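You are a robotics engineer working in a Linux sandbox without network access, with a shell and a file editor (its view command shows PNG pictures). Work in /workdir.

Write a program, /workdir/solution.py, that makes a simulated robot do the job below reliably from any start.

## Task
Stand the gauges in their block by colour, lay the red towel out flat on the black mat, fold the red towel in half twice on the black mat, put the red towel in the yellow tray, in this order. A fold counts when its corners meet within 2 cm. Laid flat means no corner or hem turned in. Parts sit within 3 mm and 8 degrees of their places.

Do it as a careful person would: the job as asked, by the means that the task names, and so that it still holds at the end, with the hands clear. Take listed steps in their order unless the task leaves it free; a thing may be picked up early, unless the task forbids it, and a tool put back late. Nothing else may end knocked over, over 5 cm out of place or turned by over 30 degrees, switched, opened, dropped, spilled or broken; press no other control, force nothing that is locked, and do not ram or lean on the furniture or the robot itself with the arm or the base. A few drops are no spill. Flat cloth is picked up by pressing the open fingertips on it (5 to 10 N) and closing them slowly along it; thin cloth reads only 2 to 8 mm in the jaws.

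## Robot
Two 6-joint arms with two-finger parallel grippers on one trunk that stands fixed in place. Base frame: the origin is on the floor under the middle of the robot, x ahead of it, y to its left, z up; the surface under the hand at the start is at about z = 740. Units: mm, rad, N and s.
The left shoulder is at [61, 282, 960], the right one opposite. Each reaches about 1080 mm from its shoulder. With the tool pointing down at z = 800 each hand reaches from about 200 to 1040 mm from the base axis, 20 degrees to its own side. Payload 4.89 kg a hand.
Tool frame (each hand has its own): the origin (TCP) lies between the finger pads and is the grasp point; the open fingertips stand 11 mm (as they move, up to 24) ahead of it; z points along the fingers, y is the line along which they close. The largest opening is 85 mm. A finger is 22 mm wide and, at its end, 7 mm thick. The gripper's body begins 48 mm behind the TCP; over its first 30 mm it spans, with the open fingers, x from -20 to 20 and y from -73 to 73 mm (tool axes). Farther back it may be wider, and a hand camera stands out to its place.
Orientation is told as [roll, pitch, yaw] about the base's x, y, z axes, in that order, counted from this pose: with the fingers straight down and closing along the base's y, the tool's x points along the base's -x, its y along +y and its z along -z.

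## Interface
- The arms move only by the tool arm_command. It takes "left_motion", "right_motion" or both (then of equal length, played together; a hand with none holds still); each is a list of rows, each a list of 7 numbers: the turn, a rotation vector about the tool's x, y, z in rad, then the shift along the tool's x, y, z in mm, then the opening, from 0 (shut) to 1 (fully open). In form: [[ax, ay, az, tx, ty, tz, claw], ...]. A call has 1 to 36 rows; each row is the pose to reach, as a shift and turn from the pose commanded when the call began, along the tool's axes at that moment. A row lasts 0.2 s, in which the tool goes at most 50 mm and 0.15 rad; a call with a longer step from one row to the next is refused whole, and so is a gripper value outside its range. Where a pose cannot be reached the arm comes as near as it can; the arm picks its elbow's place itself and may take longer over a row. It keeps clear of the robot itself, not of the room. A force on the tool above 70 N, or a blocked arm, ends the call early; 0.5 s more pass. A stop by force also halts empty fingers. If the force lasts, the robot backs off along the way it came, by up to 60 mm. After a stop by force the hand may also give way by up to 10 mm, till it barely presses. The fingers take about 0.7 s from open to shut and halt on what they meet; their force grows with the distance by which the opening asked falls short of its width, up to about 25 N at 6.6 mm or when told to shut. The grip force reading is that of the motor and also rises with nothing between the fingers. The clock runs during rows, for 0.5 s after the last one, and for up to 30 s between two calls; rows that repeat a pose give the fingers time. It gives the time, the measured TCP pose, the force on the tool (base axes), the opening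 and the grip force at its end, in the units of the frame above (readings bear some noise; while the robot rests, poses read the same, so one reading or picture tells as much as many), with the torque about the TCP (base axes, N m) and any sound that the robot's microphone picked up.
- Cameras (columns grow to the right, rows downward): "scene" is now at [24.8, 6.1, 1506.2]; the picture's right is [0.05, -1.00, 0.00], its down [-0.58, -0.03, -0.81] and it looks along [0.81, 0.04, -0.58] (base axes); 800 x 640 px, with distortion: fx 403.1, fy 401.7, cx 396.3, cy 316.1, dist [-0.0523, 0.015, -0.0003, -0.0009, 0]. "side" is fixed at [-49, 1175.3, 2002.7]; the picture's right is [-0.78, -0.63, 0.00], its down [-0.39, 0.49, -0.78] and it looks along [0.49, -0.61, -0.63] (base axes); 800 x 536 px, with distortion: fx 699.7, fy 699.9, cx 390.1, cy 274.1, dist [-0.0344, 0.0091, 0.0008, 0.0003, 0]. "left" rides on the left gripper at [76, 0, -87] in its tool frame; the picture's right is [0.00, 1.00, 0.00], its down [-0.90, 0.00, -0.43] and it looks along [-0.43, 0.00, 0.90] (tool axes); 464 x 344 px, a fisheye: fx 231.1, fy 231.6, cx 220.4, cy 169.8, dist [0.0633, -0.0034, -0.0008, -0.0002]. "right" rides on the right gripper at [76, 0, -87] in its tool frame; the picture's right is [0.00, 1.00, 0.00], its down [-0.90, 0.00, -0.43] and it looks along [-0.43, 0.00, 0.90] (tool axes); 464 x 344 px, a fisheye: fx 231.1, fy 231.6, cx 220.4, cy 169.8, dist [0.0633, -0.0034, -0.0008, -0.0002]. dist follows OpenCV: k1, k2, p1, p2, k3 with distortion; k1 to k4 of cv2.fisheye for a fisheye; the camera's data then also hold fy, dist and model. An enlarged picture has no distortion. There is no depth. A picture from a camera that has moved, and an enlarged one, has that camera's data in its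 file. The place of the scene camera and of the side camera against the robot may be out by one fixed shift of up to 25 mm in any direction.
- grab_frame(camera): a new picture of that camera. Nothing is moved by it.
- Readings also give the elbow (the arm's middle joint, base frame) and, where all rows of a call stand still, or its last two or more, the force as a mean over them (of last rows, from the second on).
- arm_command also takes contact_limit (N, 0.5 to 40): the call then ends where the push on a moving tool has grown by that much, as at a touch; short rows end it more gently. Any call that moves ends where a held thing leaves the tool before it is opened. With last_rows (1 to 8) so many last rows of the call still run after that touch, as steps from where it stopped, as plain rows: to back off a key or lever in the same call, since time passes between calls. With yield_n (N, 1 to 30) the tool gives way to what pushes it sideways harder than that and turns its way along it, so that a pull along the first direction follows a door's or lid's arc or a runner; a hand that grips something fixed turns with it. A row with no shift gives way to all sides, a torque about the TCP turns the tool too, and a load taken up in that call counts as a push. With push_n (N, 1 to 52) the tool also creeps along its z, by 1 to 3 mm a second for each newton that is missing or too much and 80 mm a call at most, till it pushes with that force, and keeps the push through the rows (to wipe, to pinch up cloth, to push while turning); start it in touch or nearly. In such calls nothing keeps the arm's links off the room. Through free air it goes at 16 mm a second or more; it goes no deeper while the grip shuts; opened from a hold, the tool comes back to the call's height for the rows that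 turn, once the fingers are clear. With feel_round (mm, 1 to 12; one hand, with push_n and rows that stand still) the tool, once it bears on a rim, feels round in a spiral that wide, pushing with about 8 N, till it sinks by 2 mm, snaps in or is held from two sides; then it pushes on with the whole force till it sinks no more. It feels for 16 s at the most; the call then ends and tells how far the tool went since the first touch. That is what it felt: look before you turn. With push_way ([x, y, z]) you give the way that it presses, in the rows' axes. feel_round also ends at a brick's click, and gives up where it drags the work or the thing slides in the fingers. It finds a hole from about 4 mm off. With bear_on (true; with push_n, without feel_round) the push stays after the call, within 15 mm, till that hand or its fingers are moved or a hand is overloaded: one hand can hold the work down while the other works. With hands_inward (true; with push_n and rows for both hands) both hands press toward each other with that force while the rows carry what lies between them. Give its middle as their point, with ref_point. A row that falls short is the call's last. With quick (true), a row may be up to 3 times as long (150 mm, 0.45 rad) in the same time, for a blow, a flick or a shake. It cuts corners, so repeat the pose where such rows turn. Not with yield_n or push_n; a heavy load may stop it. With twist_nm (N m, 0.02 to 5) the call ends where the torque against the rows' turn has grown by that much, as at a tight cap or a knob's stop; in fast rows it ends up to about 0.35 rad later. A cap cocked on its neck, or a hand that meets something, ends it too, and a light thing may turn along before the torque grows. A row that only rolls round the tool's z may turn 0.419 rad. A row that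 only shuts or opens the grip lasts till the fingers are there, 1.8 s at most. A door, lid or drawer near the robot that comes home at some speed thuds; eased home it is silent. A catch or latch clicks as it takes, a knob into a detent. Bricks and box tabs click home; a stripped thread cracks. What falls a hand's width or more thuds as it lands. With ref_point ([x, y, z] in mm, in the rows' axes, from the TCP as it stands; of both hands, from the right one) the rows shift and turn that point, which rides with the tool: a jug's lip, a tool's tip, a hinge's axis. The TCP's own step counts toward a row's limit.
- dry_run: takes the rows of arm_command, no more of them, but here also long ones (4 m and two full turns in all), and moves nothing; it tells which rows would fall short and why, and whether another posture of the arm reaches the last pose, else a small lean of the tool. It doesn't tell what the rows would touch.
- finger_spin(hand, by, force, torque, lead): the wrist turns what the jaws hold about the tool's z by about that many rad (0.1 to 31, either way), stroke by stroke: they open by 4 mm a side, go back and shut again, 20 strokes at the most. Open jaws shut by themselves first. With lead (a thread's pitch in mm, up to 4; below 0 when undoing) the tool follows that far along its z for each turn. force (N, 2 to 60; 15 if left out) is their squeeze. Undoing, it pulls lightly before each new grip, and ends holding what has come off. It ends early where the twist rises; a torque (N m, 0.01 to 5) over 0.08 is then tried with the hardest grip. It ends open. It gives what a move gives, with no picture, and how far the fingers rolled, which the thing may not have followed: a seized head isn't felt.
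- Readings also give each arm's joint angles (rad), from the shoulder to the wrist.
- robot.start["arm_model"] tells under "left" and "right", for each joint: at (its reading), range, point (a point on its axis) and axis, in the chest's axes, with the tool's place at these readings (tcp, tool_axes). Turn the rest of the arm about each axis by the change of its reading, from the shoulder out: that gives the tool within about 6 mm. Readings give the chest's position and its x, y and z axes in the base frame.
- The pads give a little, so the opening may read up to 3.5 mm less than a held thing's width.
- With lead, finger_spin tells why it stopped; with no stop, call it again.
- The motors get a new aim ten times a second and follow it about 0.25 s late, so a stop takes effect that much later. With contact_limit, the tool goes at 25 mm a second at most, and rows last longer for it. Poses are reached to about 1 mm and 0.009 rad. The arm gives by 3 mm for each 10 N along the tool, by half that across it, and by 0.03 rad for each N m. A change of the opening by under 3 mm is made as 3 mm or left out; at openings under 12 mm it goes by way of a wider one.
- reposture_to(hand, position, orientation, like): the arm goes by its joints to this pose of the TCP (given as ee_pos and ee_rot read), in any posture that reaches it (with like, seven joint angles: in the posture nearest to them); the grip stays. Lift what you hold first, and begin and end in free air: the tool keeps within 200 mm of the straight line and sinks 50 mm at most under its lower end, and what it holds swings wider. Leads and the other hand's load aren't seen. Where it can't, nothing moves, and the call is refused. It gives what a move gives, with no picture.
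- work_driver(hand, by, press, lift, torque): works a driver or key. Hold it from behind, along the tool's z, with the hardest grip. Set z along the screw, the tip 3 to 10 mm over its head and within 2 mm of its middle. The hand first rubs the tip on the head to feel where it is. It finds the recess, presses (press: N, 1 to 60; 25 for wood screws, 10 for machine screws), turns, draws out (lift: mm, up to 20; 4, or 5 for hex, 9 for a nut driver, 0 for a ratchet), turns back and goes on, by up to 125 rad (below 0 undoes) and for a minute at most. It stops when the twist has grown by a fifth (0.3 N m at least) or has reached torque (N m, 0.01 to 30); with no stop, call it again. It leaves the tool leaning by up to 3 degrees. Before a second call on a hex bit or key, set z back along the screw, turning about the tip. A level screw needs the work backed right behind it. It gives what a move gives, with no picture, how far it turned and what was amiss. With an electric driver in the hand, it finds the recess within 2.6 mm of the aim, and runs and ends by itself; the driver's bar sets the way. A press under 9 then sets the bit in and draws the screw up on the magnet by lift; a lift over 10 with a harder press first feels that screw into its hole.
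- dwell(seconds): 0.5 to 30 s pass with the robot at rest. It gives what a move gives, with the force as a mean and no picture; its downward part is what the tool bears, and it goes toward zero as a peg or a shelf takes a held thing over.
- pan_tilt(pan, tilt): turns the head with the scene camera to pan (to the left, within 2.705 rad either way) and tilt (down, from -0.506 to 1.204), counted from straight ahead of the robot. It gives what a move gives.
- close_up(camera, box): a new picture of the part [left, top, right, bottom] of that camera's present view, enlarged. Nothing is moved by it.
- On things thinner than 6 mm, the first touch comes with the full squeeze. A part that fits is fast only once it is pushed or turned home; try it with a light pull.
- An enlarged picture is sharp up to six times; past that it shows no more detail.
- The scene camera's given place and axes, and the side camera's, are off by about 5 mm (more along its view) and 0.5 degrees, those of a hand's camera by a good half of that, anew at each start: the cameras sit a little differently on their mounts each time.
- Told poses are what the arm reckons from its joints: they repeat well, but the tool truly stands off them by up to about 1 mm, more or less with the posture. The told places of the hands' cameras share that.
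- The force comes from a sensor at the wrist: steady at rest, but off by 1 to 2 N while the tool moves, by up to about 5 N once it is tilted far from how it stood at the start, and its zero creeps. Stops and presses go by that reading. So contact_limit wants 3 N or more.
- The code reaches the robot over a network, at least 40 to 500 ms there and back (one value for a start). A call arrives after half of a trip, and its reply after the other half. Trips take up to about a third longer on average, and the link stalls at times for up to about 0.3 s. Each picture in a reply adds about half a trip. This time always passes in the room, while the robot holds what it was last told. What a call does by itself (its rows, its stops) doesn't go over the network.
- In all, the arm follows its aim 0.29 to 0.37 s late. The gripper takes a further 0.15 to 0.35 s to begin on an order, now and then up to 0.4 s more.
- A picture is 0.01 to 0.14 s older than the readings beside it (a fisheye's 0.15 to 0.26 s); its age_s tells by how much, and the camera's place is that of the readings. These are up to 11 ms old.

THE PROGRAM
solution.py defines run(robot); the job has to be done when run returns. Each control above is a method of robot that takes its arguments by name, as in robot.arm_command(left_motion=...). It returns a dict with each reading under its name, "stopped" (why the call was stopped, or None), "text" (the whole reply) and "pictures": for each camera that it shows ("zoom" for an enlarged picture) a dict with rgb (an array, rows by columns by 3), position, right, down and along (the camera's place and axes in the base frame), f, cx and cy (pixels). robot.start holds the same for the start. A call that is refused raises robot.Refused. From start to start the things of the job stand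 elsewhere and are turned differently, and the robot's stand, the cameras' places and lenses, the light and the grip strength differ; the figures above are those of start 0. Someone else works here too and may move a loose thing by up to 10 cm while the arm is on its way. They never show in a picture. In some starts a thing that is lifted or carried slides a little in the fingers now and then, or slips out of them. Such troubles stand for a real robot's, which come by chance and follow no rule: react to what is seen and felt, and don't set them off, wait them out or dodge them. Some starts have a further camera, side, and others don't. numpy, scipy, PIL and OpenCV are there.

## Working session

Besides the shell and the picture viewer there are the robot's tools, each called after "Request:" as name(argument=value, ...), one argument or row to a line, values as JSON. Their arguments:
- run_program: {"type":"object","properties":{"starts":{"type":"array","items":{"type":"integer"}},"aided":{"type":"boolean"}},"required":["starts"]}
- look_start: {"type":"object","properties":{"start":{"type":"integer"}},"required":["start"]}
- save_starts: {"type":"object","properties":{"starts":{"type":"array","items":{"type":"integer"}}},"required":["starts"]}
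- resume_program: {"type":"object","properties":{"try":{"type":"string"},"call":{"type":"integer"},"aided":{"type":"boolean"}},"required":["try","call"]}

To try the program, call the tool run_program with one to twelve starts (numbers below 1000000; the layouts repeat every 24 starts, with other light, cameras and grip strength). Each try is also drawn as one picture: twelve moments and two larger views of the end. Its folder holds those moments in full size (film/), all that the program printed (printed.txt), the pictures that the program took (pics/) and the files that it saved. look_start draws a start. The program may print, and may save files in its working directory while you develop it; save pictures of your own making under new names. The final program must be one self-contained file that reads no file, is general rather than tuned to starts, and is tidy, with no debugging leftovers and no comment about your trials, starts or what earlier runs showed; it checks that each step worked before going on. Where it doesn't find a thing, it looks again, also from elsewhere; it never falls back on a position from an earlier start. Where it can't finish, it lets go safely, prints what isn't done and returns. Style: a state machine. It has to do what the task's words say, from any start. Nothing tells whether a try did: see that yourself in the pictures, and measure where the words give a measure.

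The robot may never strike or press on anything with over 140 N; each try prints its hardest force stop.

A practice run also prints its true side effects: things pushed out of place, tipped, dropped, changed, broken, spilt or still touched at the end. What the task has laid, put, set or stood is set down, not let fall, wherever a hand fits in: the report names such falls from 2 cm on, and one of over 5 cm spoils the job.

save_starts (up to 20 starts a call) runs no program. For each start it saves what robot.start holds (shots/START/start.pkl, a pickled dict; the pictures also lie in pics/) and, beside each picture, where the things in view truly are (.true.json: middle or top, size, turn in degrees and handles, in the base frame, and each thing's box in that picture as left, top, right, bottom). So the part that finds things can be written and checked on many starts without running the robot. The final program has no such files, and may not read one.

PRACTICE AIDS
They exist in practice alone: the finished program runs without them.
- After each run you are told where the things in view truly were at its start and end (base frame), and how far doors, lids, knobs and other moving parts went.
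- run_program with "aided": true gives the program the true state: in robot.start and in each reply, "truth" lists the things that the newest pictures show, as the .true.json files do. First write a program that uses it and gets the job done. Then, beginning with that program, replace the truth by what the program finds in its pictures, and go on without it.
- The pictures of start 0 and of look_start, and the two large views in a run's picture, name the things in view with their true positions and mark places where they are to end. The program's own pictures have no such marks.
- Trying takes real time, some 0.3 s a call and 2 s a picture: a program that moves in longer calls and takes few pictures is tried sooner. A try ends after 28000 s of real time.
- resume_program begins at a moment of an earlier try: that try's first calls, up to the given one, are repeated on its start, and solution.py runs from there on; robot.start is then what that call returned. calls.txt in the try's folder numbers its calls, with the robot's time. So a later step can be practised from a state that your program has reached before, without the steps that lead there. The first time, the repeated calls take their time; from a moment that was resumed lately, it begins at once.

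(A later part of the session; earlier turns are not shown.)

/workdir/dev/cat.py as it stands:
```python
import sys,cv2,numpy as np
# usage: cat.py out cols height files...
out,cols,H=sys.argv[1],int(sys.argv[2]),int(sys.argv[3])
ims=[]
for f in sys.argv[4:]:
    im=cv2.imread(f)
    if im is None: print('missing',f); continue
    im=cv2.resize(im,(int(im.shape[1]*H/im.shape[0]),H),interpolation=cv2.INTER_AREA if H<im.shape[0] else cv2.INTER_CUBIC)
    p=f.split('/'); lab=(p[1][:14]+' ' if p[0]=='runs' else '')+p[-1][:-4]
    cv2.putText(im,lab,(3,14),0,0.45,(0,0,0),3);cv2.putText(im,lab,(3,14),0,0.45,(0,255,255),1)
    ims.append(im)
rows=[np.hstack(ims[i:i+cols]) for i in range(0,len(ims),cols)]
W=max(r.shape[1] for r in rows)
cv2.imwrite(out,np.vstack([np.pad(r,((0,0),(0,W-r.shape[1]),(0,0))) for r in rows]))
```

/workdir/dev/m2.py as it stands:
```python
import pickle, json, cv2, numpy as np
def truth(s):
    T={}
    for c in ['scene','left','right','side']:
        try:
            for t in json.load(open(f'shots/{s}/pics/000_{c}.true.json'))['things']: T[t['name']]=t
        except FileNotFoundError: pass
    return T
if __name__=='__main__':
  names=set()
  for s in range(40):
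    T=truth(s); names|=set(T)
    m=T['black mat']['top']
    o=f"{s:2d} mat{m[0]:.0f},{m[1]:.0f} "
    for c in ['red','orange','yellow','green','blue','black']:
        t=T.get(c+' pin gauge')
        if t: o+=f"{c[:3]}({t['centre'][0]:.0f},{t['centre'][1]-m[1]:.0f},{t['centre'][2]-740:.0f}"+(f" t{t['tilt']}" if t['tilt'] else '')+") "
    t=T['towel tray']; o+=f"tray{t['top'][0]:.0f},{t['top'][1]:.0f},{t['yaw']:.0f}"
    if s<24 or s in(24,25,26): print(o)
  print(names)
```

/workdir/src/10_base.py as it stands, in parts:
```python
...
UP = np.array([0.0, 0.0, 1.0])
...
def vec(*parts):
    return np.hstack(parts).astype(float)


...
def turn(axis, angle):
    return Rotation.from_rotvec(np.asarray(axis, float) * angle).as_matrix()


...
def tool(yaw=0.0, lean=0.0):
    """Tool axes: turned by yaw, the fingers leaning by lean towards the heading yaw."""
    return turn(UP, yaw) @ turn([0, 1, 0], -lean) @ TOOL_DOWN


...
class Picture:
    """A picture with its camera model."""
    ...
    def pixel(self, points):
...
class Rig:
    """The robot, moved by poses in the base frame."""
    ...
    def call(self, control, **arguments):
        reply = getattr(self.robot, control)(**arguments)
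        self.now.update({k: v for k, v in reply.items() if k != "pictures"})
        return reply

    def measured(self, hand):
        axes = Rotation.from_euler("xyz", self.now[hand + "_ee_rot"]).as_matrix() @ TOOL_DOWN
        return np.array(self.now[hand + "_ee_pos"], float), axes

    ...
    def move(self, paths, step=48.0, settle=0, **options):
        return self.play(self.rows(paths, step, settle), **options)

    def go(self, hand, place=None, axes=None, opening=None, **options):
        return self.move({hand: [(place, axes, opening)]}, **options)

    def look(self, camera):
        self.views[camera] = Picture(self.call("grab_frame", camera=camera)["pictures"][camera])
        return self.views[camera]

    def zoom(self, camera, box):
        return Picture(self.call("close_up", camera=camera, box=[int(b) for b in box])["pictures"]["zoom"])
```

View /workdir/dev/v.png

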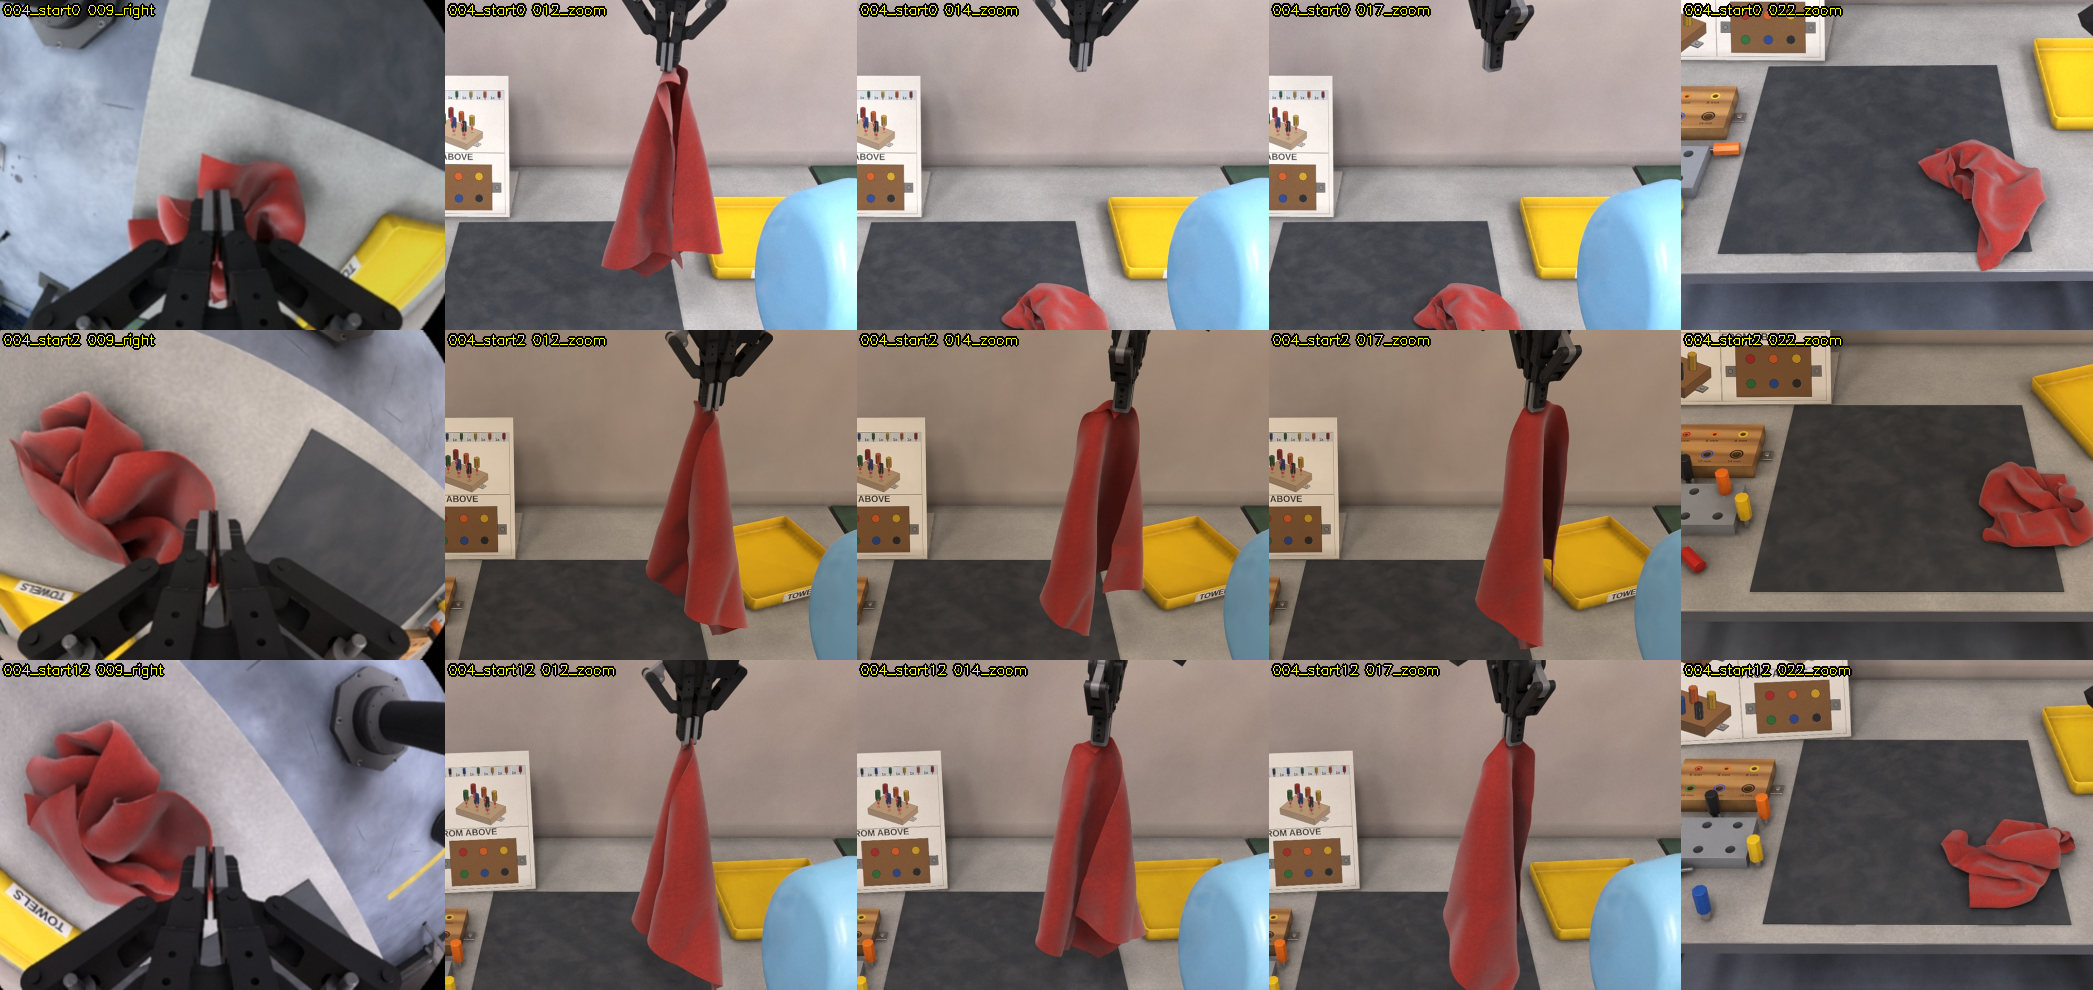

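```bash
cd /workdir
cat > src/dev_hook.py <<'E'


# ---- development only
import time as _time, pickle as _pickle, traceback as _tb, os as _os
_REC = []
_T0 = _time.time()
def log(*a):
    with open('log.txt', 'a') as f:
        f.write(f"[{_REC[-1]['n'] if _REC else 0} t={_REC[-1]['reply'].get('clock') if _REC else 0} w={_time.time()-_T0:.0f}] " + ' '.join(np.array2string(x, precision=2, suppress_small=True, separator=',').replace('\n', '') if isinstance(x, np.ndarray) else (f'{x:.2f}' if isinstance(x, float) else str(x)) for x in a) + '\n')
def truth(rig, name=None):
    for r in reversed(_REC):
        t = r['reply'].get('truth') or []
        t = t.get('things', []) if isinstance(t, dict) else t
        for x in t:
            if x['name'] == name: return x
class _Spy:
    def __init__(s, robot):
        s._r = robot; s.start = robot.start; s.Refused = robot.Refused; s._keep('start', {}, robot.start)
    def _keep(s, name, args, reply):
        r = {k: v for k, v in reply.items() if k != 'pictures'}
        r['pictures'] = {c: {k: (cv2.imencode('.png', v)[1] if k == 'rgb' and _KEEP else None if k == 'rgb' else v) for k, v in p.items()} for c, p in reply.get('pictures', {}).items()}
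        _REC.append(dict(n=len(_REC), name=name, args=args, reply=r, wall=_time.time() - _T0))
    def __getattr__(s, name):
        def f(**a):
            r = getattr(s._r, name)(**a); s._keep(name, a, r); return r
        return f
_KEEP = False
_run = run
def run(robot):
    try:
        _run(_Spy(robot))
    except Exception:
        log(_tb.format_exc()); print(_tb.format_exc()[-600:])
    finally:
        _pickle.dump(_REC, open('rec.pkl', 'wb'))
E
cat > src/x2.py <<'E'
COL=['red','orange','yellow','green','blue','black']
CAM=np.array([76.,0,-87])
def run(robot):
    rig=Rig(robot)
    my=truth(rig,'black mat')['top'][1]
    def view(target,dist,yaw,slant,box=None,wide=False):
        # camera sees target at given slant from the vertical, 12 deg above its axis
        R=tool(yaw,slant-np.radians(25.5-14))
        d=turn(UP,yaw)@vec(np.sin(slant),0,-np.cos(slant))
        p=np.array(target)-d*dist-R@CAM
        rig.go('left',p,R,85,settle=1)
        log('view',target,dist,yaw,slant,rig.measured('left')[0]-p)
        if wide: rig.look('left')
        if box: rig.zoom('left',[220-box,112-box,220+box,112+box])
    rig.move({'left':[(vec(500,my+560,1050),tool(),85)],'right':[(vec(500,-560,1050),tool(),85)]})
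    rig.call('pan_tilt',pan=0.1,tilt=0.72); sc=rig.look('scene')
    uv=sc.pixel([[600,my+560,740],[600,my+190,740],[980,my+560,800],[980,my+190,800]]); rig.zoom('scene',vec(uv.min(0),uv.max(0)))
    view([780,my+350,750],380,0,0.1,105,True)
    B=[905,my+340,764]
    view(B,230,0,0.3,85)
    view(B,230,1.2,0.3,85)
    view(B,230,-1.2,0.3,85)
    view(B,240,0,0.8,85)
    for c in COL:
        t=truth(rig,c+' pin gauge')
        if t and (t['tilt']>5 or c=='black'):
            view(t['centre'],235,0,0.2,50)
            view(t['centre'],250,0.9,0.55,50)
    rig.move({'left':[(vec(500,my+560,1050),tool(),85)],'right':[(vec(720,my-150,1130),tool(0.5,0.25),85)]})
    rig.look('right')
E
cat src/10_base.py src/x2.py src/dev_hook.py > solution.py
```

```text
(no output)
```

Request:
run_program(
  starts=[0,1,3,4,6,11,13,16,17,18,21,22],
  aided=true,
)

```text
start 0: the program ran to its end; ended at 43 s after 29 calls; force stops 0; side effects: none; picture: runs/005_start0/film.png
truly, at the start (base frame, mm): red pin gauge middle [699.0, 373.0, 751.0], turned -89.0 degrees; orange pin gauge middle [831.0, 287.0, 751.0], turned 4.0 degrees; yellow pin gauge middle [700.0, 322.0, 770.0], turned -101.0 degrees; green pin gauge middle [691.0, 480.0, 770.0], turned 111.0 degrees; blue pin gauge middle [637.0, 313.0, 770.0], turned -44.0 degrees; black pin gauge middle [809.0, 382.0, 774.0], turned -92.0 degrees; red towel middle [695.0, -354.0, 760.0], its own corners [[702.0, -393.0, 743.0], [715.0, -438.0, 763.0], [728.0, -441.0, 770.0], [660.0, -225.0, 741.0]], 26% lying open; black mat top [850.0, 30.0, 742.0], turned -90.0 degrees; towel tray top [999.0, -385.0, 744.0], turned -90.0 degrees; grey drip stand middle [782.0, 383.0, 752.0], turned -92.0 degrees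; yellow tray middle [999.0, -385.0, 755.0], turned -90.0 degrees
truly, at the end (base frame, mm): red pin gauge middle [699.0, 373.0, 751.0], turned -89.0 degrees; orange pin gauge middle [831.0, 287.0, 751.0], turned 4.0 degrees; yellow pin gauge middle [700.0, 322.0, 770.0], turned -101.0 degrees; green pin gauge middle [691.0, 480.0, 770.0], turned 111.0 degrees; blue pin gauge middle [637.0, 313.0, 770.0], turned -44.0 degrees; black pin gauge middle [809.0, 382.0, 774.0], turned -92.0 degrees; red towel middle [695.0, -354.0, 760.0], its own corners [[702.0, -393.0, 743.0], [715.0, -438.0, 763.0], [728.0, -441.0, 770.0], [660.0, -225.0, 741.0]], 26% lying open; black mat top [850.0, 30.0, 742.0], turned -90.0 degrees; towel tray top [999.0, -385.0, 744.0], turned -90.0 degrees

start 1: the program ran to its end; ended at 34 s after 25 calls; force stops 0; side effects: none; picture: runs/005_start1/film.png
truly, at the start (base frame, mm): red pin gauge middle [679.0, 311.0, 750.0], turned 57.0 degrees; orange pin gauge middle [760.0, 227.0, 770.0], turned -8.0 degrees; yellow pin gauge middle [680.0, 235.0, 770.0], turned -94.0 degrees; green pin gauge middle [792.0, 433.0, 770.0], turned -177.0 degrees; blue pin gauge middle [802.0, 470.0, 770.0], turned -1.0 degrees; black pin gauge middle [850.0, 340.0, 767.0], turned -28.0 degrees; red towel middle [732.0, -362.0, 758.0], its own corners [[721.0, -381.0, 741.0], [746.0, -447.0, 758.0], [783.0, -449.0, 744.0], [714.0, -268.0, 741.0]], 23% lying open; black mat top [850.0, -20.0, 742.0], turned -90.0 degrees; towel tray top [1087.0, -376.0, 744.0], turned -88.0 degrees; grey drip stand middle [780.0, 320.0, 752.0], turned -90.0 degrees
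truly, at the end (base frame, mm): red pin gauge middle [679.0, 311.0, 750.0], turned 57.0 degrees; orange pin gauge middle [760.0, 227.0, 770.0], turned -8.0 degrees; yellow pin gauge middle [680.0, 235.0, 770.0], turned -94.0 degrees; green pin gauge middle [792.0, 433.0, 770.0], turned -177.0 degrees; blue pin gauge middle [802.0, 470.0, 770.0], turned -1.0 degrees; black pin gauge middle [850.0, 340.0, 767.0], turned -28.0 degrees; red towel middle [732.0, -362.0, 758.0], its own corners [[721.0, -381.0, 741.0], [746.0, -447.0, 758.0], [783.0, -449.0, 744.0], [714.0, -268.0, 741.0]], 23% lying open; black mat top [850.0, -20.0, 742.0], turned -90.0 degrees; towel tray top [1087.0, -376.0, 744.0], turned -88.0 degrees

start 3: the program ran to its end; ended at 40 s after 25 calls; force stops 0; side effects: none; picture: runs/005_start3/film.png
truly, at the start (base frame, mm): red pin gauge middle [753.0, 470.0, 774.0], turned -90.0 degrees; orange pin gauge middle [821.0, 352.0, 752.0], turned -179.0 degrees; yellow pin gauge middle [676.0, 418.0, 770.0], turned 39.0 degrees; green pin gauge middle [732.0, 562.0, 770.0], turned 15.0 degrees; blue pin gauge middle [743.0, 612.0, 770.0], turned 159.0 degrees; black pin gauge middle [851.0, 530.0, 770.0], turned 60.0 degrees; red towel middle [720.0, -260.0, 763.0], its own corners [[699.0, -278.0, 741.0], [706.0, -336.0, 759.0], [710.0, -346.0, 751.0], [692.0, -154.0, 741.0]], 22% lying open; black mat top [850.0, 130.0, 742.0], turned -90.0 degrees; towel tray top [1079.0, -261.0, 744.0], turned -59.0 degrees; grey drip stand middle [780.0, 470.0, 752.0], turned -90.0 degrees
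truly, at the end (base frame, mm): red pin gauge middle [753.0, 470.0, 774.0], turned -90.0 degrees; orange pin gauge middle [821.0, 352.0, 752.0], turned -179.0 degrees; yellow pin gauge middle [676.0, 418.0, 770.0], turned 39.0 degrees; green pin gauge middle [732.0, 562.0, 770.0], turned 15.0 degrees; blue pin gauge middle [743.0, 612.0, 770.0], turned 159.0 degrees; black pin gauge middle [851.0, 530.0, 770.0], turned 60.0 degrees; red towel middle [720.0, -260.0, 763.0], its own corners [[699.0, -278.0, 741.0], [706.0, -336.0, 759.0], [710.0, -346.0, 751.0], [692.0, -154.0, 741.0]], 22% lying open; black mat top [850.0, 130.0, 742.0], turned -90.0 degrees; towel tray top [1079.0, -261.0, 744.0], turned -59.0 degrees

start 4: the program ran to its end; ended at 39 s after 29 calls; force stops 0; side effects: none; picture: runs/005_start4/film.png
truly, at the start (base frame, mm): red pin gauge middle [708.0, 293.0, 750.0], turned -168.0 degrees; orange pin gauge middle [815.0, 250.0, 770.0], turned 21.0 degrees; yellow pin gauge middle [755.0, 257.0, 750.0], turned -9.0 degrees; green pin gauge middle [840.0, 414.0, 774.0], turned -97.0 degrees; blue pin gauge middle [646.0, 268.0, 770.0], turned -178.0 degrees; black pin gauge middle [833.0, 365.0, 774.0], turned -97.0 degrees; red towel middle [716.0, -390.0, 762.0], its own corners [[697.0, -409.0, 741.0], [729.0, -479.0, 747.0], [673.0, -446.0, 771.0], [749.0, -326.0, 741.0]], 20% lying open; black mat top [850.0, -20.0, 742.0], turned -90.0 degrees; towel tray top [1073.0, -411.0, 744.0], turned -82.0 degrees
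truly, at the end (base frame, mm): red pin gauge middle [708.0, 293.0, 750.0], turned -168.0 degrees; orange pin gauge middle [815.0, 250.0, 770.0], turned 21.0 degrees; yellow pin gauge middle [755.0, 257.0, 750.0], turned -9.0 degrees; green pin gauge middle [840.0, 414.0, 774.0], turned -97.0 degrees; blue pin gauge middle [646.0, 268.0, 770.0], turned -178.0 degrees; black pin gauge middle [833.0, 365.0, 774.0], turned -97.0 degrees; red towel middle [716.0, -390.0, 762.0], its own corners [[697.0, -409.0, 741.0], [729.0, -479.0, 747.0], [673.0, -446.0, 771.0], [749.0, -326.0, 741.0]], 20% lying open; black mat top [850.0, -20.0, 742.0], turned -90.0 degrees; towel tray top [1073.0, -411.0, 744.0], turned -82.0 degrees

start 6: the program ran to its end; ended at 38 s after 29 calls; force stops 0; side effects: none; picture: runs/005_start6/film.png
truly, at the start (base frame, mm): red pin gauge middle [644.0, 337.0, 750.0], turned -4.0 degrees; orange pin gauge middle [826.0, 259.0, 751.0], turned 174.0 degrees; yellow pin gauge middle [666.0, 270.0, 770.0], turned 126.0 degrees; green pin gauge middle [645.0, 486.0, 770.0], turned 142.0 degrees; blue pin gauge middle [704.0, 450.0, 770.0], turned 120.0 degrees; black pin gauge middle [807.0, 370.0, 774.0], turned -90.0 degrees; red towel middle [741.0, -336.0, 760.0], its own corners [[731.0, -364.0, 741.0], [734.0, -412.0, 766.0], [739.0, -415.0, 766.0], [700.0, -224.0, 741.0]], 23% lying open; black mat top [850.0, 30.0, 742.0], turned -90.0 degrees; towel tray top [1080.0, -365.0, 744.0], turned -84.0 degrees; grey drip stand middle [780.0, 370.0, 752.0], turned -90.0 degrees
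truly, at the end (base frame, mm): red pin gauge middle [644.0, 337.0, 750.0], turned -4.0 degrees; orange pin gauge middle [826.0, 259.0, 751.0], turned 174.0 degrees; yellow pin gauge middle [666.0, 270.0, 770.0], turned 126.0 degrees; green pin gauge middle [645.0, 486.0, 770.0], turned 142.0 degrees; blue pin gauge middle [704.0, 450.0, 770.0], turned 120.0 degrees; black pin gauge middle [807.0, 370.0, 774.0], turned -90.0 degrees; red towel middle [741.0, -336.0, 760.0], its own corners [[731.0, -364.0, 741.0], [734.0, -412.0, 766.0], [739.0, -415.0, 766.0], [700.0, -224.0, 741.0]], 23% lying open; black mat top [850.0, 30.0, 742.0], turned -90.0 degrees; towel tray top [1080.0, -365.0, 744.0], turned -84.0 degrees

start 11: the program ran to its end; ended at 38 s after 29 calls; force stops 0; side effects: none; picture: runs/005_start11/film.png
truly, at the start (base frame, mm): red pin gauge middle [647.0, 440.0, 750.0], turned 177.0 degrees; orange pin gauge middle [796.0, 380.0, 770.0], turned 169.0 degrees; yellow pin gauge middle [711.0, 368.0, 751.0], turned -60.0 degrees; green pin gauge middle [827.0, 596.0, 770.0], turned -19.0 degrees; blue pin gauge middle [684.0, 511.0, 770.0], turned -135.0 degrees; black pin gauge middle [844.0, 478.0, 770.0], turned -81.0 degrees; red towel middle [713.0, -270.0, 759.0], its own corners [[704.0, -292.0, 741.0], [739.0, -359.0, 760.0], [711.0, -321.0, 769.0], [648.0, -175.0, 741.0]], 23% lying open; black mat top [850.0, 130.0, 742.0], turned -90.0 degrees; towel tray top [1011.0, -275.0, 744.0], turned -87.0 degrees; grey drip stand middle [780.0, 470.0, 752.0], turned -90.0 degrees
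truly, at the end (base frame, mm): red pin gauge middle [647.0, 440.0, 750.0], turned 177.0 degrees; orange pin gauge middle [796.0, 380.0, 770.0], turned 169.0 degrees; yellow pin gauge middle [711.0, 368.0, 751.0], turned -60.0 degrees; green pin gauge middle [827.0, 596.0, 770.0], turned -19.0 degrees; blue pin gauge middle [684.0, 511.0, 770.0], turned -135.0 degrees; black pin gauge middle [844.0, 478.0, 770.0], turned -81.0 degrees; red towel middle [713.0, -270.0, 759.0], its own corners [[704.0, -292.0, 741.0], [739.0, -359.0, 760.0], [711.0, -321.0, 769.0], [648.0, -175.0, 741.0]], 23% lying open; black mat top [850.0, 130.0, 742.0], turned -90.0 degrees; towel tray top [1011.0, -275.0, 744.0], turned -87.0 degrees

start 13: the program ran to its end; ended at 38 s after 29 calls; force stops 0; side effects: none; picture: runs/005_start13/film.png
truly, at the start (base frame, mm): red pin gauge middle [665.0, 309.0, 750.0], turned -160.0 degrees; orange pin gauge middle [807.0, 270.0, 774.0], turned -90.0 degrees; yellow pin gauge middle [822.0, 217.0, 770.0], turned -104.0 degrees; green pin gauge middle [871.0, 444.0, 770.0], turned 13.0 degrees; blue pin gauge middle [699.0, 385.0, 751.0], turned -87.0 degrees; black pin gauge middle [851.0, 347.0, 770.0], turned -146.0 degrees; red towel middle [751.0, -390.0, 759.0], its own corners [[748.0, -426.0, 741.0], [770.0, -482.0, 761.0], [744.0, -448.0, 767.0], [736.0, -293.0, 741.0]], 24% lying open; black mat top [850.0, -20.0, 742.0], turned -90.0 degrees; towel tray top [1049.0, -409.0, 744.0], turned -83.0 degrees
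truly, at the end (base frame, mm): red pin gauge middle [665.0, 309.0, 750.0], turned -160.0 degrees; orange pin gauge middle [807.0, 270.0, 774.0], turned -90.0 degrees; yellow pin gauge middle [822.0, 217.0, 770.0], turned -104.0 degrees; green pin gauge middle [871.0, 444.0, 770.0], turned 13.0 degrees; blue pin gauge middle [699.0, 385.0, 751.0], turned -87.0 degrees; black pin gauge middle [851.0, 347.0, 770.0], turned -146.0 degrees; red towel middle [751.0, -390.0, 759.0], its own corners [[748.0, -426.0, 741.0], [770.0, -482.0, 761.0], [744.0, -448.0, 767.0], [736.0, -293.0, 741.0]], 24% lying open; black mat top [850.0, -20.0, 742.0], turned -90.0 degrees; towel tray top [1049.0, -409.0, 744.0], turned -83.0 degrees

start 16: the program ran to its end; ended at 40 s after 33 calls; force stops 0; side effects: none; picture: runs/005_start16/film.png
truly, at the start (base frame, mm): red pin gauge middle [662.0, 322.0, 750.0], turned -4.0 degrees; orange pin gauge middle [839.0, 320.0, 750.0], turned 165.0 degrees; yellow pin gauge middle [733.0, 267.0, 770.0], turned -72.0 degrees; green pin gauge middle [848.0, 441.0, 765.0], turned -108.0 degrees; blue pin gauge middle [737.0, 517.0, 770.0], turned -99.0 degrees; black pin gauge middle [850.0, 382.0, 767.0], turned -142.0 degrees; red towel middle [736.0, -328.0, 760.0], its own corners [[728.0, -345.0, 741.0], [735.0, -409.0, 752.0], [726.0, -402.0, 758.0], [689.0, -218.0, 741.0]], 22% lying open; black mat top [850.0, 30.0, 742.0], turned -90.0 degrees; towel tray top [1047.0, -350.0, 744.0], turned -61.0 degrees; grey drip stand middle [780.0, 370.0, 752.0], turned -90.0 degrees
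truly, at the end (base frame, mm): red pin gauge middle [662.0, 322.0, 750.0], turned -4.0 degrees; orange pin gauge middle [839.0, 320.0, 750.0], turned 165.0 degrees; yellow pin gauge middle [733.0, 267.0, 770.0], turned -72.0 degrees; green pin gauge middle [848.0, 441.0, 765.0], turned -108.0 degrees; blue pin gauge middle [737.0, 517.0, 770.0], turned -99.0 degrees; black pin gauge middle [850.0, 382.0, 767.0], turned -142.0 degrees; red towel middle [736.0, -328.0, 760.0], its own corners [[728.0, -345.0, 741.0], [735.0, -409.0, 752.0], [726.0, -402.0, 758.0], [689.0, -218.0, 741.0]], 22% lying open; black mat top [850.0, 30.0, 742.0], turned -90.0 degrees; towel tray top [1047.0, -350.0, 744.0], turned -61.0 degrees

start 17: the program ran to its end; ended at 35 s after 25 calls; force stops 0; side effects: none; picture: runs/005_start17/film.png
truly, at the start (base frame, mm): red pin gauge middle [672.0, 420.0, 750.0], turned -118.0 degrees; orange pin gauge middle [803.0, 279.0, 770.0], turned 3.0 degrees; yellow pin gauge middle [654.0, 304.0, 770.0], turned 25.0 degrees; green pin gauge middle [851.0, 451.0, 770.0], turned -49.0 degrees; blue pin gauge middle [864.0, 501.0, 770.0], turned -54.0 degrees; black pin gauge middle [849.0, 375.0, 767.0], turned 81.0 degrees; red towel middle [741.0, -337.0, 757.0], its own corners [[732.0, -360.0, 741.0], [742.0, -421.0, 760.0], [743.0, -411.0, 761.0], [688.0, -219.0, 741.0]], 26% lying open; black mat top [850.0, 30.0, 742.0], turned -90.0 degrees; towel tray top [1082.0, -358.0, 744.0], turned -73.0 degrees; grey drip stand middle [780.0, 370.0, 752.0], turned -90.0 degrees
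truly, at the end (base frame, mm): red pin gauge middle [672.0, 420.0, 750.0], turned -118.0 degrees; orange pin gauge middle [803.0, 279.0, 770.0], turned 3.0 degrees; yellow pin gauge middle [654.0, 304.0, 770.0], turned 25.0 degrees; green pin gauge middle [851.0, 451.0, 770.0], turned -49.0 degrees; blue pin gauge middle [864.0, 501.0, 770.0], turned -54.0 degrees; black pin gauge middle [849.0, 375.0, 767.0], turned 81.0 degrees; red towel middle [741.0, -337.0, 757.0], its own corners [[732.0, -360.0, 741.0], [742.0, -421.0, 760.0], [743.0, -411.0, 761.0], [688.0, -219.0, 741.0]], 26% lying open; black mat top [850.0, 30.0, 742.0], turned -90.0 degrees; towel tray top [1082.0, -358.0, 744.0], turned -73.0 degrees

start 18: the program ran to its end; ended at 33 s after 25 calls; force stops 0; side effects: none; picture: runs/005_start18/film.png
truly, at the start (base frame, mm): red pin gauge middle [679.0, 400.0, 750.0], turned 178.0 degrees; orange pin gauge middle [853.0, 381.0, 770.0], turned 19.0 degrees; yellow pin gauge middle [639.0, 354.0, 770.0], turned -21.0 degrees; green pin gauge middle [816.0, 569.0, 770.0], turned 15.0 degrees; blue pin gauge middle [643.0, 463.0, 770.0], turned -166.0 degrees; black pin gauge middle [807.0, 420.0, 774.0], turned -90.0 degrees; red towel middle [730.0, -286.0, 761.0], its own corners [[725.0, -307.0, 741.0], [732.0, -373.0, 746.0], [707.0, -360.0, 754.0], [716.0, -189.0, 741.0]], 21% lying open; black mat top [850.0, 80.0, 742.0], turned -90.0 degrees; towel tray top [1047.0, -329.0, 744.0], turned -85.0 degrees; grey drip stand middle [780.0, 420.0, 752.0], turned -90.0 degrees
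truly, at the end (base frame, mm): red pin gauge middle [679.0, 400.0, 750.0], turned 178.0 degrees; orange pin gauge middle [853.0, 381.0, 770.0], turned 19.0 degrees; yellow pin gauge middle [639.0, 354.0, 770.0], turned -21.0 degrees; green pin gauge middle [816.0, 569.0, 770.0], turned 15.0 degrees; blue pin gauge middle [643.0, 463.0, 770.0], turned -166.0 degrees; black pin gauge middle [807.0, 420.0, 774.0], turned -90.0 degrees; red towel middle [730.0, -286.0, 761.0], its own corners [[725.0, -307.0, 741.0], [732.0, -373.0, 746.0], [707.0, -360.0, 754.0], [716.0, -189.0, 741.0]], 21% lying open; black mat top [850.0, 80.0, 742.0], turned -90.0 degrees; towel tray top [1047.0, -329.0, 744.0], turned -85.0 degrees

start 21: the program ran to its end; ended at 37 s after 25 calls; force stops 0; side effects: none; picture: runs/005_start21/film.png
truly, at the start (base frame, mm): red pin gauge middle [689.0, 347.0, 751.0], turned -85.0 degrees; orange pin gauge middle [822.0, 216.0, 770.0], turned 70.0 degrees; yellow pin gauge middle [762.0, 220.0, 770.0], turned -48.0 degrees; green pin gauge middle [792.0, 383.0, 774.0], turned -79.0 degrees; blue pin gauge middle [654.0, 301.0, 770.0], turned 25.0 degrees; black pin gauge middle [833.0, 385.0, 751.0], turned 168.0 degrees; red towel middle [718.0, -393.0, 759.0], its own corners [[713.0, -412.0, 741.0], [721.0, -473.0, 747.0], [734.0, -501.0, 741.0], [696.0, -283.0, 741.0]], 21% lying open; black mat top [850.0, -20.0, 742.0], turned -90.0 degrees; towel tray top [1015.0, -412.0, 744.0], turned -101.0 degrees; grey drip stand middle [775.0, 328.0, 752.0], turned -79.0 degrees
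truly, at the end (base frame, mm): red pin gauge middle [689.0, 347.0, 751.0], turned -85.0 degrees; orange pin gauge middle [822.0, 216.0, 770.0], turned 70.0 degrees; yellow pin gauge middle [762.0, 220.0, 770.0], turned -48.0 degrees; green pin gauge middle [792.0, 383.0, 774.0], turned -79.0 degrees; blue pin gauge middle [654.0, 301.0, 770.0], turned 25.0 degrees; black pin gauge middle [833.0, 385.0, 751.0], turned 168.0 degrees; red towel middle [718.0, -393.0, 759.0], its own corners [[713.0, -412.0, 741.0], [721.0, -473.0, 747.0], [734.0, -501.0, 741.0], [696.0, -283.0, 741.0]], 21% lying open; black mat top [850.0, -20.0, 742.0], turned -90.0 degrees; towel tray top [1015.0, -412.0, 744.0], turned -101.0 degrees

start 22: the program ran to its end; ended at 35 s after 25 calls; force stops 0; side effects: none; picture: runs/005_start22/film.png
truly, at the start (base frame, mm): red pin gauge middle [716.0, 361.0, 750.0], turned -164.0 degrees; orange pin gauge middle [840.0, 319.0, 774.0], turned -90.0 degrees; yellow pin gauge middle [738.0, 278.0, 770.0], turned 155.0 degrees; green pin gauge middle [840.0, 419.0, 774.0], turned -90.0 degrees; blue pin gauge middle [863.0, 491.0, 770.0], turned -4.0 degrees; black pin gauge middle [840.0, 369.0, 774.0], turned -90.0 degrees; red towel middle [737.0, -334.0, 761.0], its own corners [[725.0, -372.0, 741.0], [768.0, -419.0, 764.0], [785.0, -398.0, 760.0], [668.0, -281.0, 755.0]], 23% lying open; black mat top [850.0, 30.0, 742.0], turned -90.0 degrees; towel tray top [1048.0, -356.0, 744.0], turned -69.0 degrees
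truly, at the end (base frame, mm): red pin gauge middle [716.0, 361.0, 750.0], turned -164.0 degrees; orange pin gauge middle [840.0, 319.0, 774.0], turned -90.0 degrees; yellow pin gauge middle [738.0, 278.0, 770.0], turned 155.0 degrees; green pin gauge middle [840.0, 419.0, 774.0], turned -90.0 degrees; blue pin gauge middle [863.0, 491.0, 770.0], turned -4.0 degrees; black pin gauge middle [840.0, 369.0, 774.0], turned -90.0 degrees; red towel middle [737.0, -334.0, 761.0], its own corners [[725.0, -372.0, 741.0], [768.0, -419.0, 764.0], [785.0, -398.0, 760.0], [668.0, -281.0, 755.0]], 23% lying open; black mat top [850.0, 30.0, 742.0], turned -90.0 degrees; towel tray top [1048.0, -356.0, 744.0], turned -69.0 degrees
```

```bash
cd /workdir; ls -lt --time-style=full-iso runs | head -13 | cut -c40-; ls runs/005_start16 runs/005_start16/pics | grep -v json | tr '\n' ' '; cat runs/005_start16/log.txt
```

```text
4 13:01:57.035806108 +0000 005_start3
4 13:01:55.987806156 +0000 005_start6
4 13:01:50.935806382 +0000 005_start18
4 13:01:50.931806383 +0000 005_start21
4 13:01:50.491806402 +0000 005_start17
4 13:01:48.759806480 +0000 005_start1
4 13:01:23.939807595 +0000 005_start16
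4 13:01:21.795807691 +0000 005_start13
4 13:01:21.483807705 +0000 005_start11
4 13:01:21.403807709 +0000 005_start0
4 13:01:17.475807885 +0000 005_start4
4 13:01:12.119808126 +0000 005_start22
runs/005_start16: calls.txt film film.png log.txt pics printed.txt rec.pkl solution.py  runs/005_start16/pics: 000_left.png 000_right.png 000_scene.png 000_side.png 003_scene.png 004_zoom.png 006_left.png 007_zoom.png 009_zoom.png 012_zoom.png 014_zoom.png 017_zoom.png 019_zoom.png 021_zoom.png 024_zoom.png 026_zoom.png 028_zoom.png 031_zoom.png 033_zoom.png 035_zoom.png 038_right.png [5 t=6.2 w=9] view [780, 380.0, 750] 380 0 0.10 [-0.33, 0.  ,-0.4 ]
[8 t=8.0 w=14] view [905, 370.0, 764] 230 0 0.30 [-0.58, 0.2 ,-0.29]
[10 t=10.7 w=19] view [905, 370.0, 764] 230 1.20 0.30 [-0.3 , 0.13, 0.01]
[12 t=15.3 w=24] view [905, 370.0, 764] 230 -1.20 0.30 [-0.1 , 0.37, 0.01]
[14 t=18.2 w=28] view [905, 370.0, 764] 240 0 0.80 [-0.06, 0.4 , 0.46]
[16 t=20.1 w=32] view [662.0, 322.0, 750.0] 235 0 0.20 [-0.25, 0.2 , 0.84]
[18 t=22.5 w=36] view [662.0, 322.0, 750.0] 250 0.90 0.55 [-0.07, 0.1 , 0.51]
[20 t=24.8 w=39] view [839.0, 320.0, 750.0] 235 0 0.20 [0.05,0.5 ,0.34]
[22 t=27.1 w=43] view [839.0, 320.0, 750.0] 250 0.90 0.55 [0.13,0.1 ,0.51]
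[24 t=29.4 w=46] view [848.0, 441.0, 765.0] 235 0 0.20 [-0.55, 0.8 , 0.14]
[26 t=31.8 w=50] view [848.0, 441.0, 765.0] 250 0.90 0.55 [-0.07, 0.6 ,-0.39]
[28 t=34.2 w=54] view [850.0, 382.0, 767.0] 235 0 0.20 [ 0.05,-0.3 ,-0.26]
[30 t=36.5 w=57] view [850.0, 382.0, 767.0] 250 0.90 0.55 [-0.47, 0.5 , 0.41]
```

```bash
cd /workdir
cat > dev/recs.py <<'E'
import pickle,glob,sys,cv2,numpy as np
def load(run):
    R=pickle.load(open(f'/workdir/runs/{run}/rec.pkl','rb'))
    files=sorted(f for f in glob.glob(f'/workdir/runs/{run}/pics/*.png') if '/000_' not in f); i=0
    for r in R:
        for c,p in r['reply']['pictures'].items():
            if r['name']=='start': p['file']=f'/workdir/runs/{run}/pics/000_{c}.png'
            elif i<len(files): p['file']=files[i]; i+=1
    return R
def pic(r,Picture,c=None):
    p=dict(r['reply']['pictures'][c] if c else next(iter(r['reply']['pictures'].values())))
    p['rgb']=cv2.imread(p['file'])[...,::-1].copy() if p.get('rgb') is None else cv2.imdecode(p['rgb'],1)
    return Picture(p)
def things(r):
    t=r['reply'].get('truth') or []
    t=t.get('things',[]) if isinstance(t,dict) else t
    return {x['name']:x for x in t}
E
python3 - <<'E'
import sys; sys.path.insert(0,'dev'); import recs,os
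fs=[]
for s in [0,1,3,4,6,11,13,16,17,18,21,22]:
    R=recs.load(f'005_start{s}'); P=[r for r in R[1:] if r['reply']['pictures']]
    fs.append(os.path.relpath(P[3]['reply']['pictures']['zoom']['file'],'/workdir'))
os.system('python3 dev/cat.py dev/v.png 4 440 '+' '.join(fs))
E
```

```text
(no output)
```

View /workdir/dev/v.png

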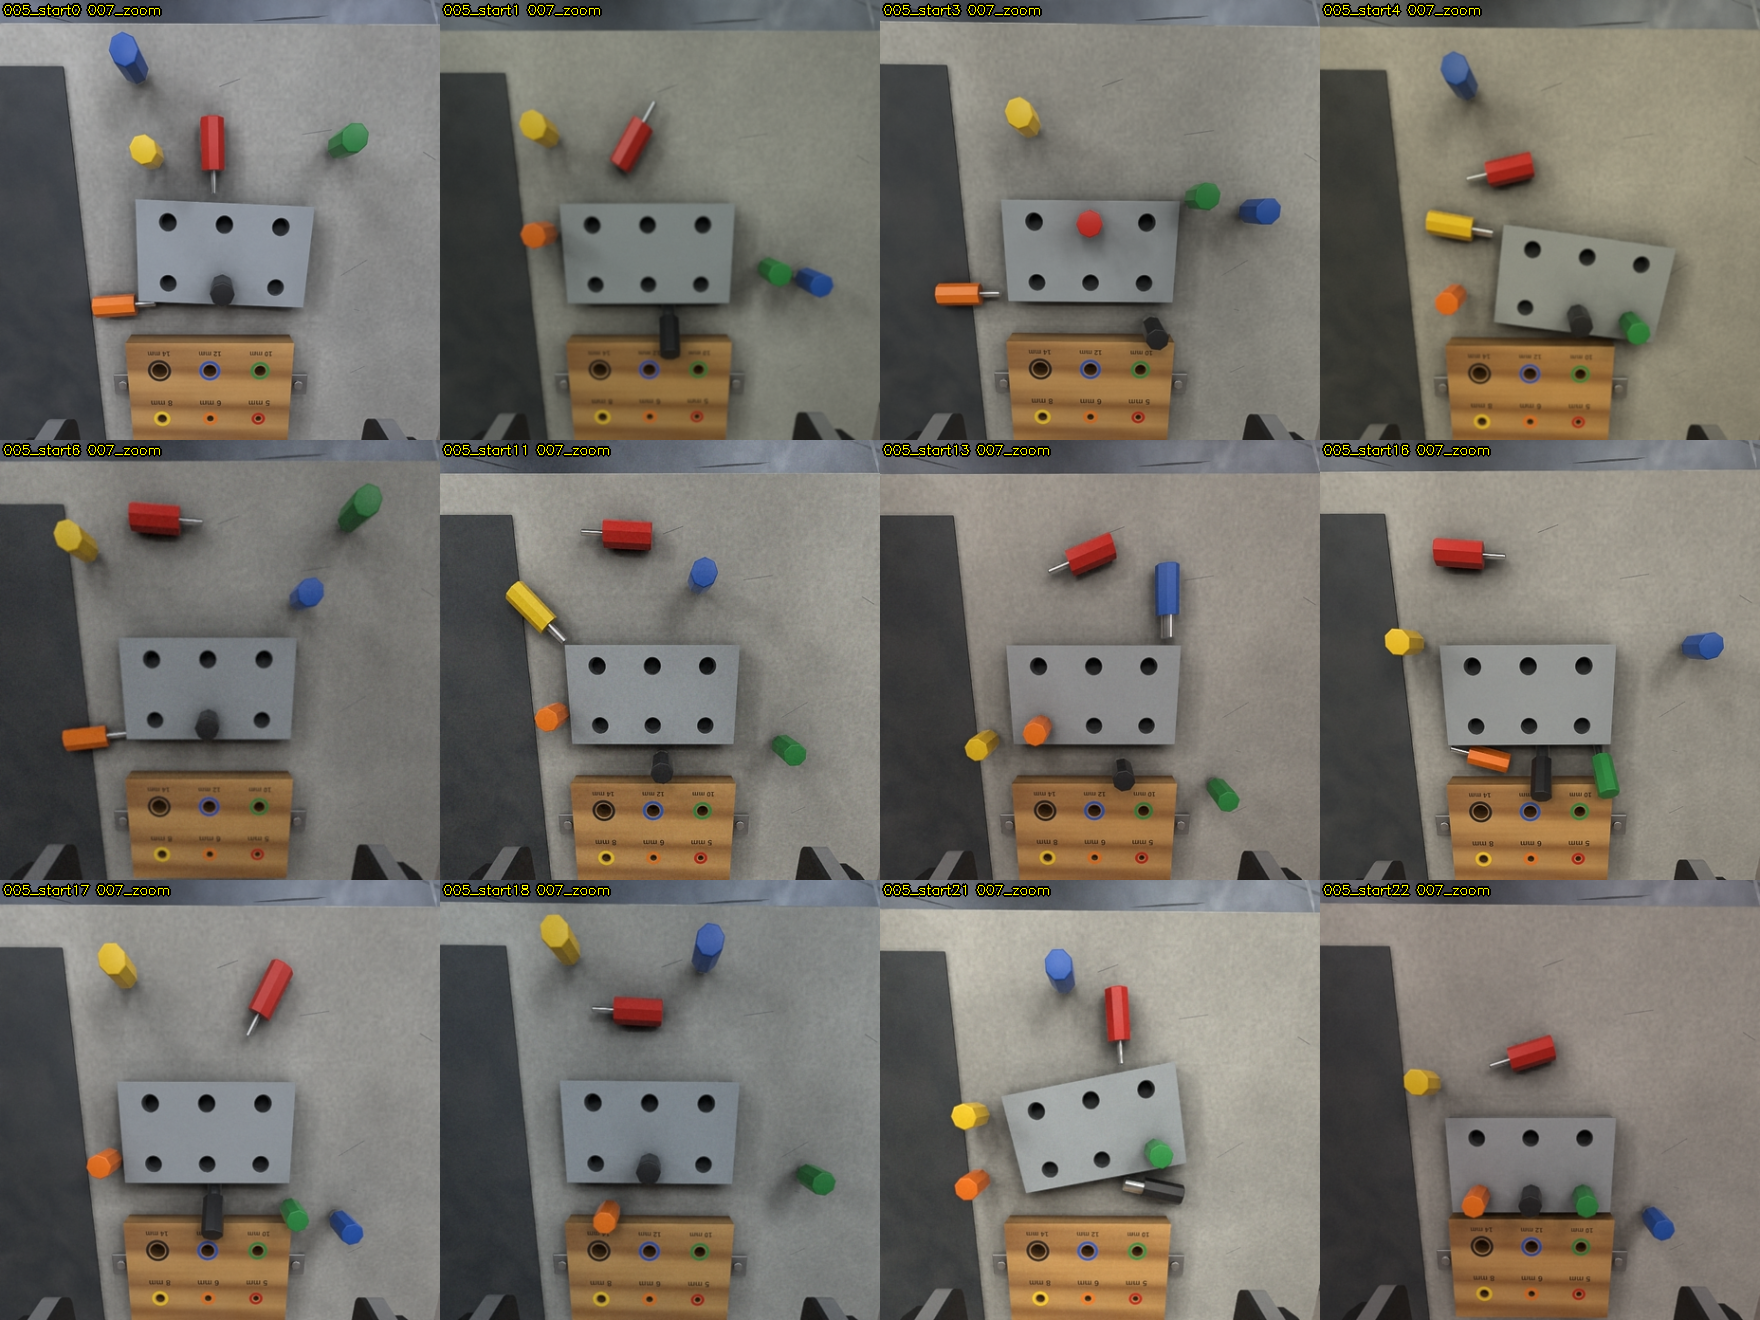

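```bash
cd /workdir; P=runs/005_start16/pics; Q=runs/005_start21/pics; ls $Q | grep png | tr '\n' ' '; python3 dev/cat.py dev/v.png 4 464 $P/009_zoom.png $P/019_zoom.png $P/021_zoom.png $P/024_zoom.png $P/033_zoom.png $P/035_zoom.png $(ls $Q/*zoom.png | tail -2)
```

```text
000_left.png 000_right.png 000_scene.png 000_side.png 003_scene.png 004_zoom.png 006_left.png 007_zoom.png 010_zoom.png 012_zoom.png 015_zoom.png 017_zoom.png 020_zoom.png 022_zoom.png 025_zoom.png 027_zoom.png 030_right.png 
```

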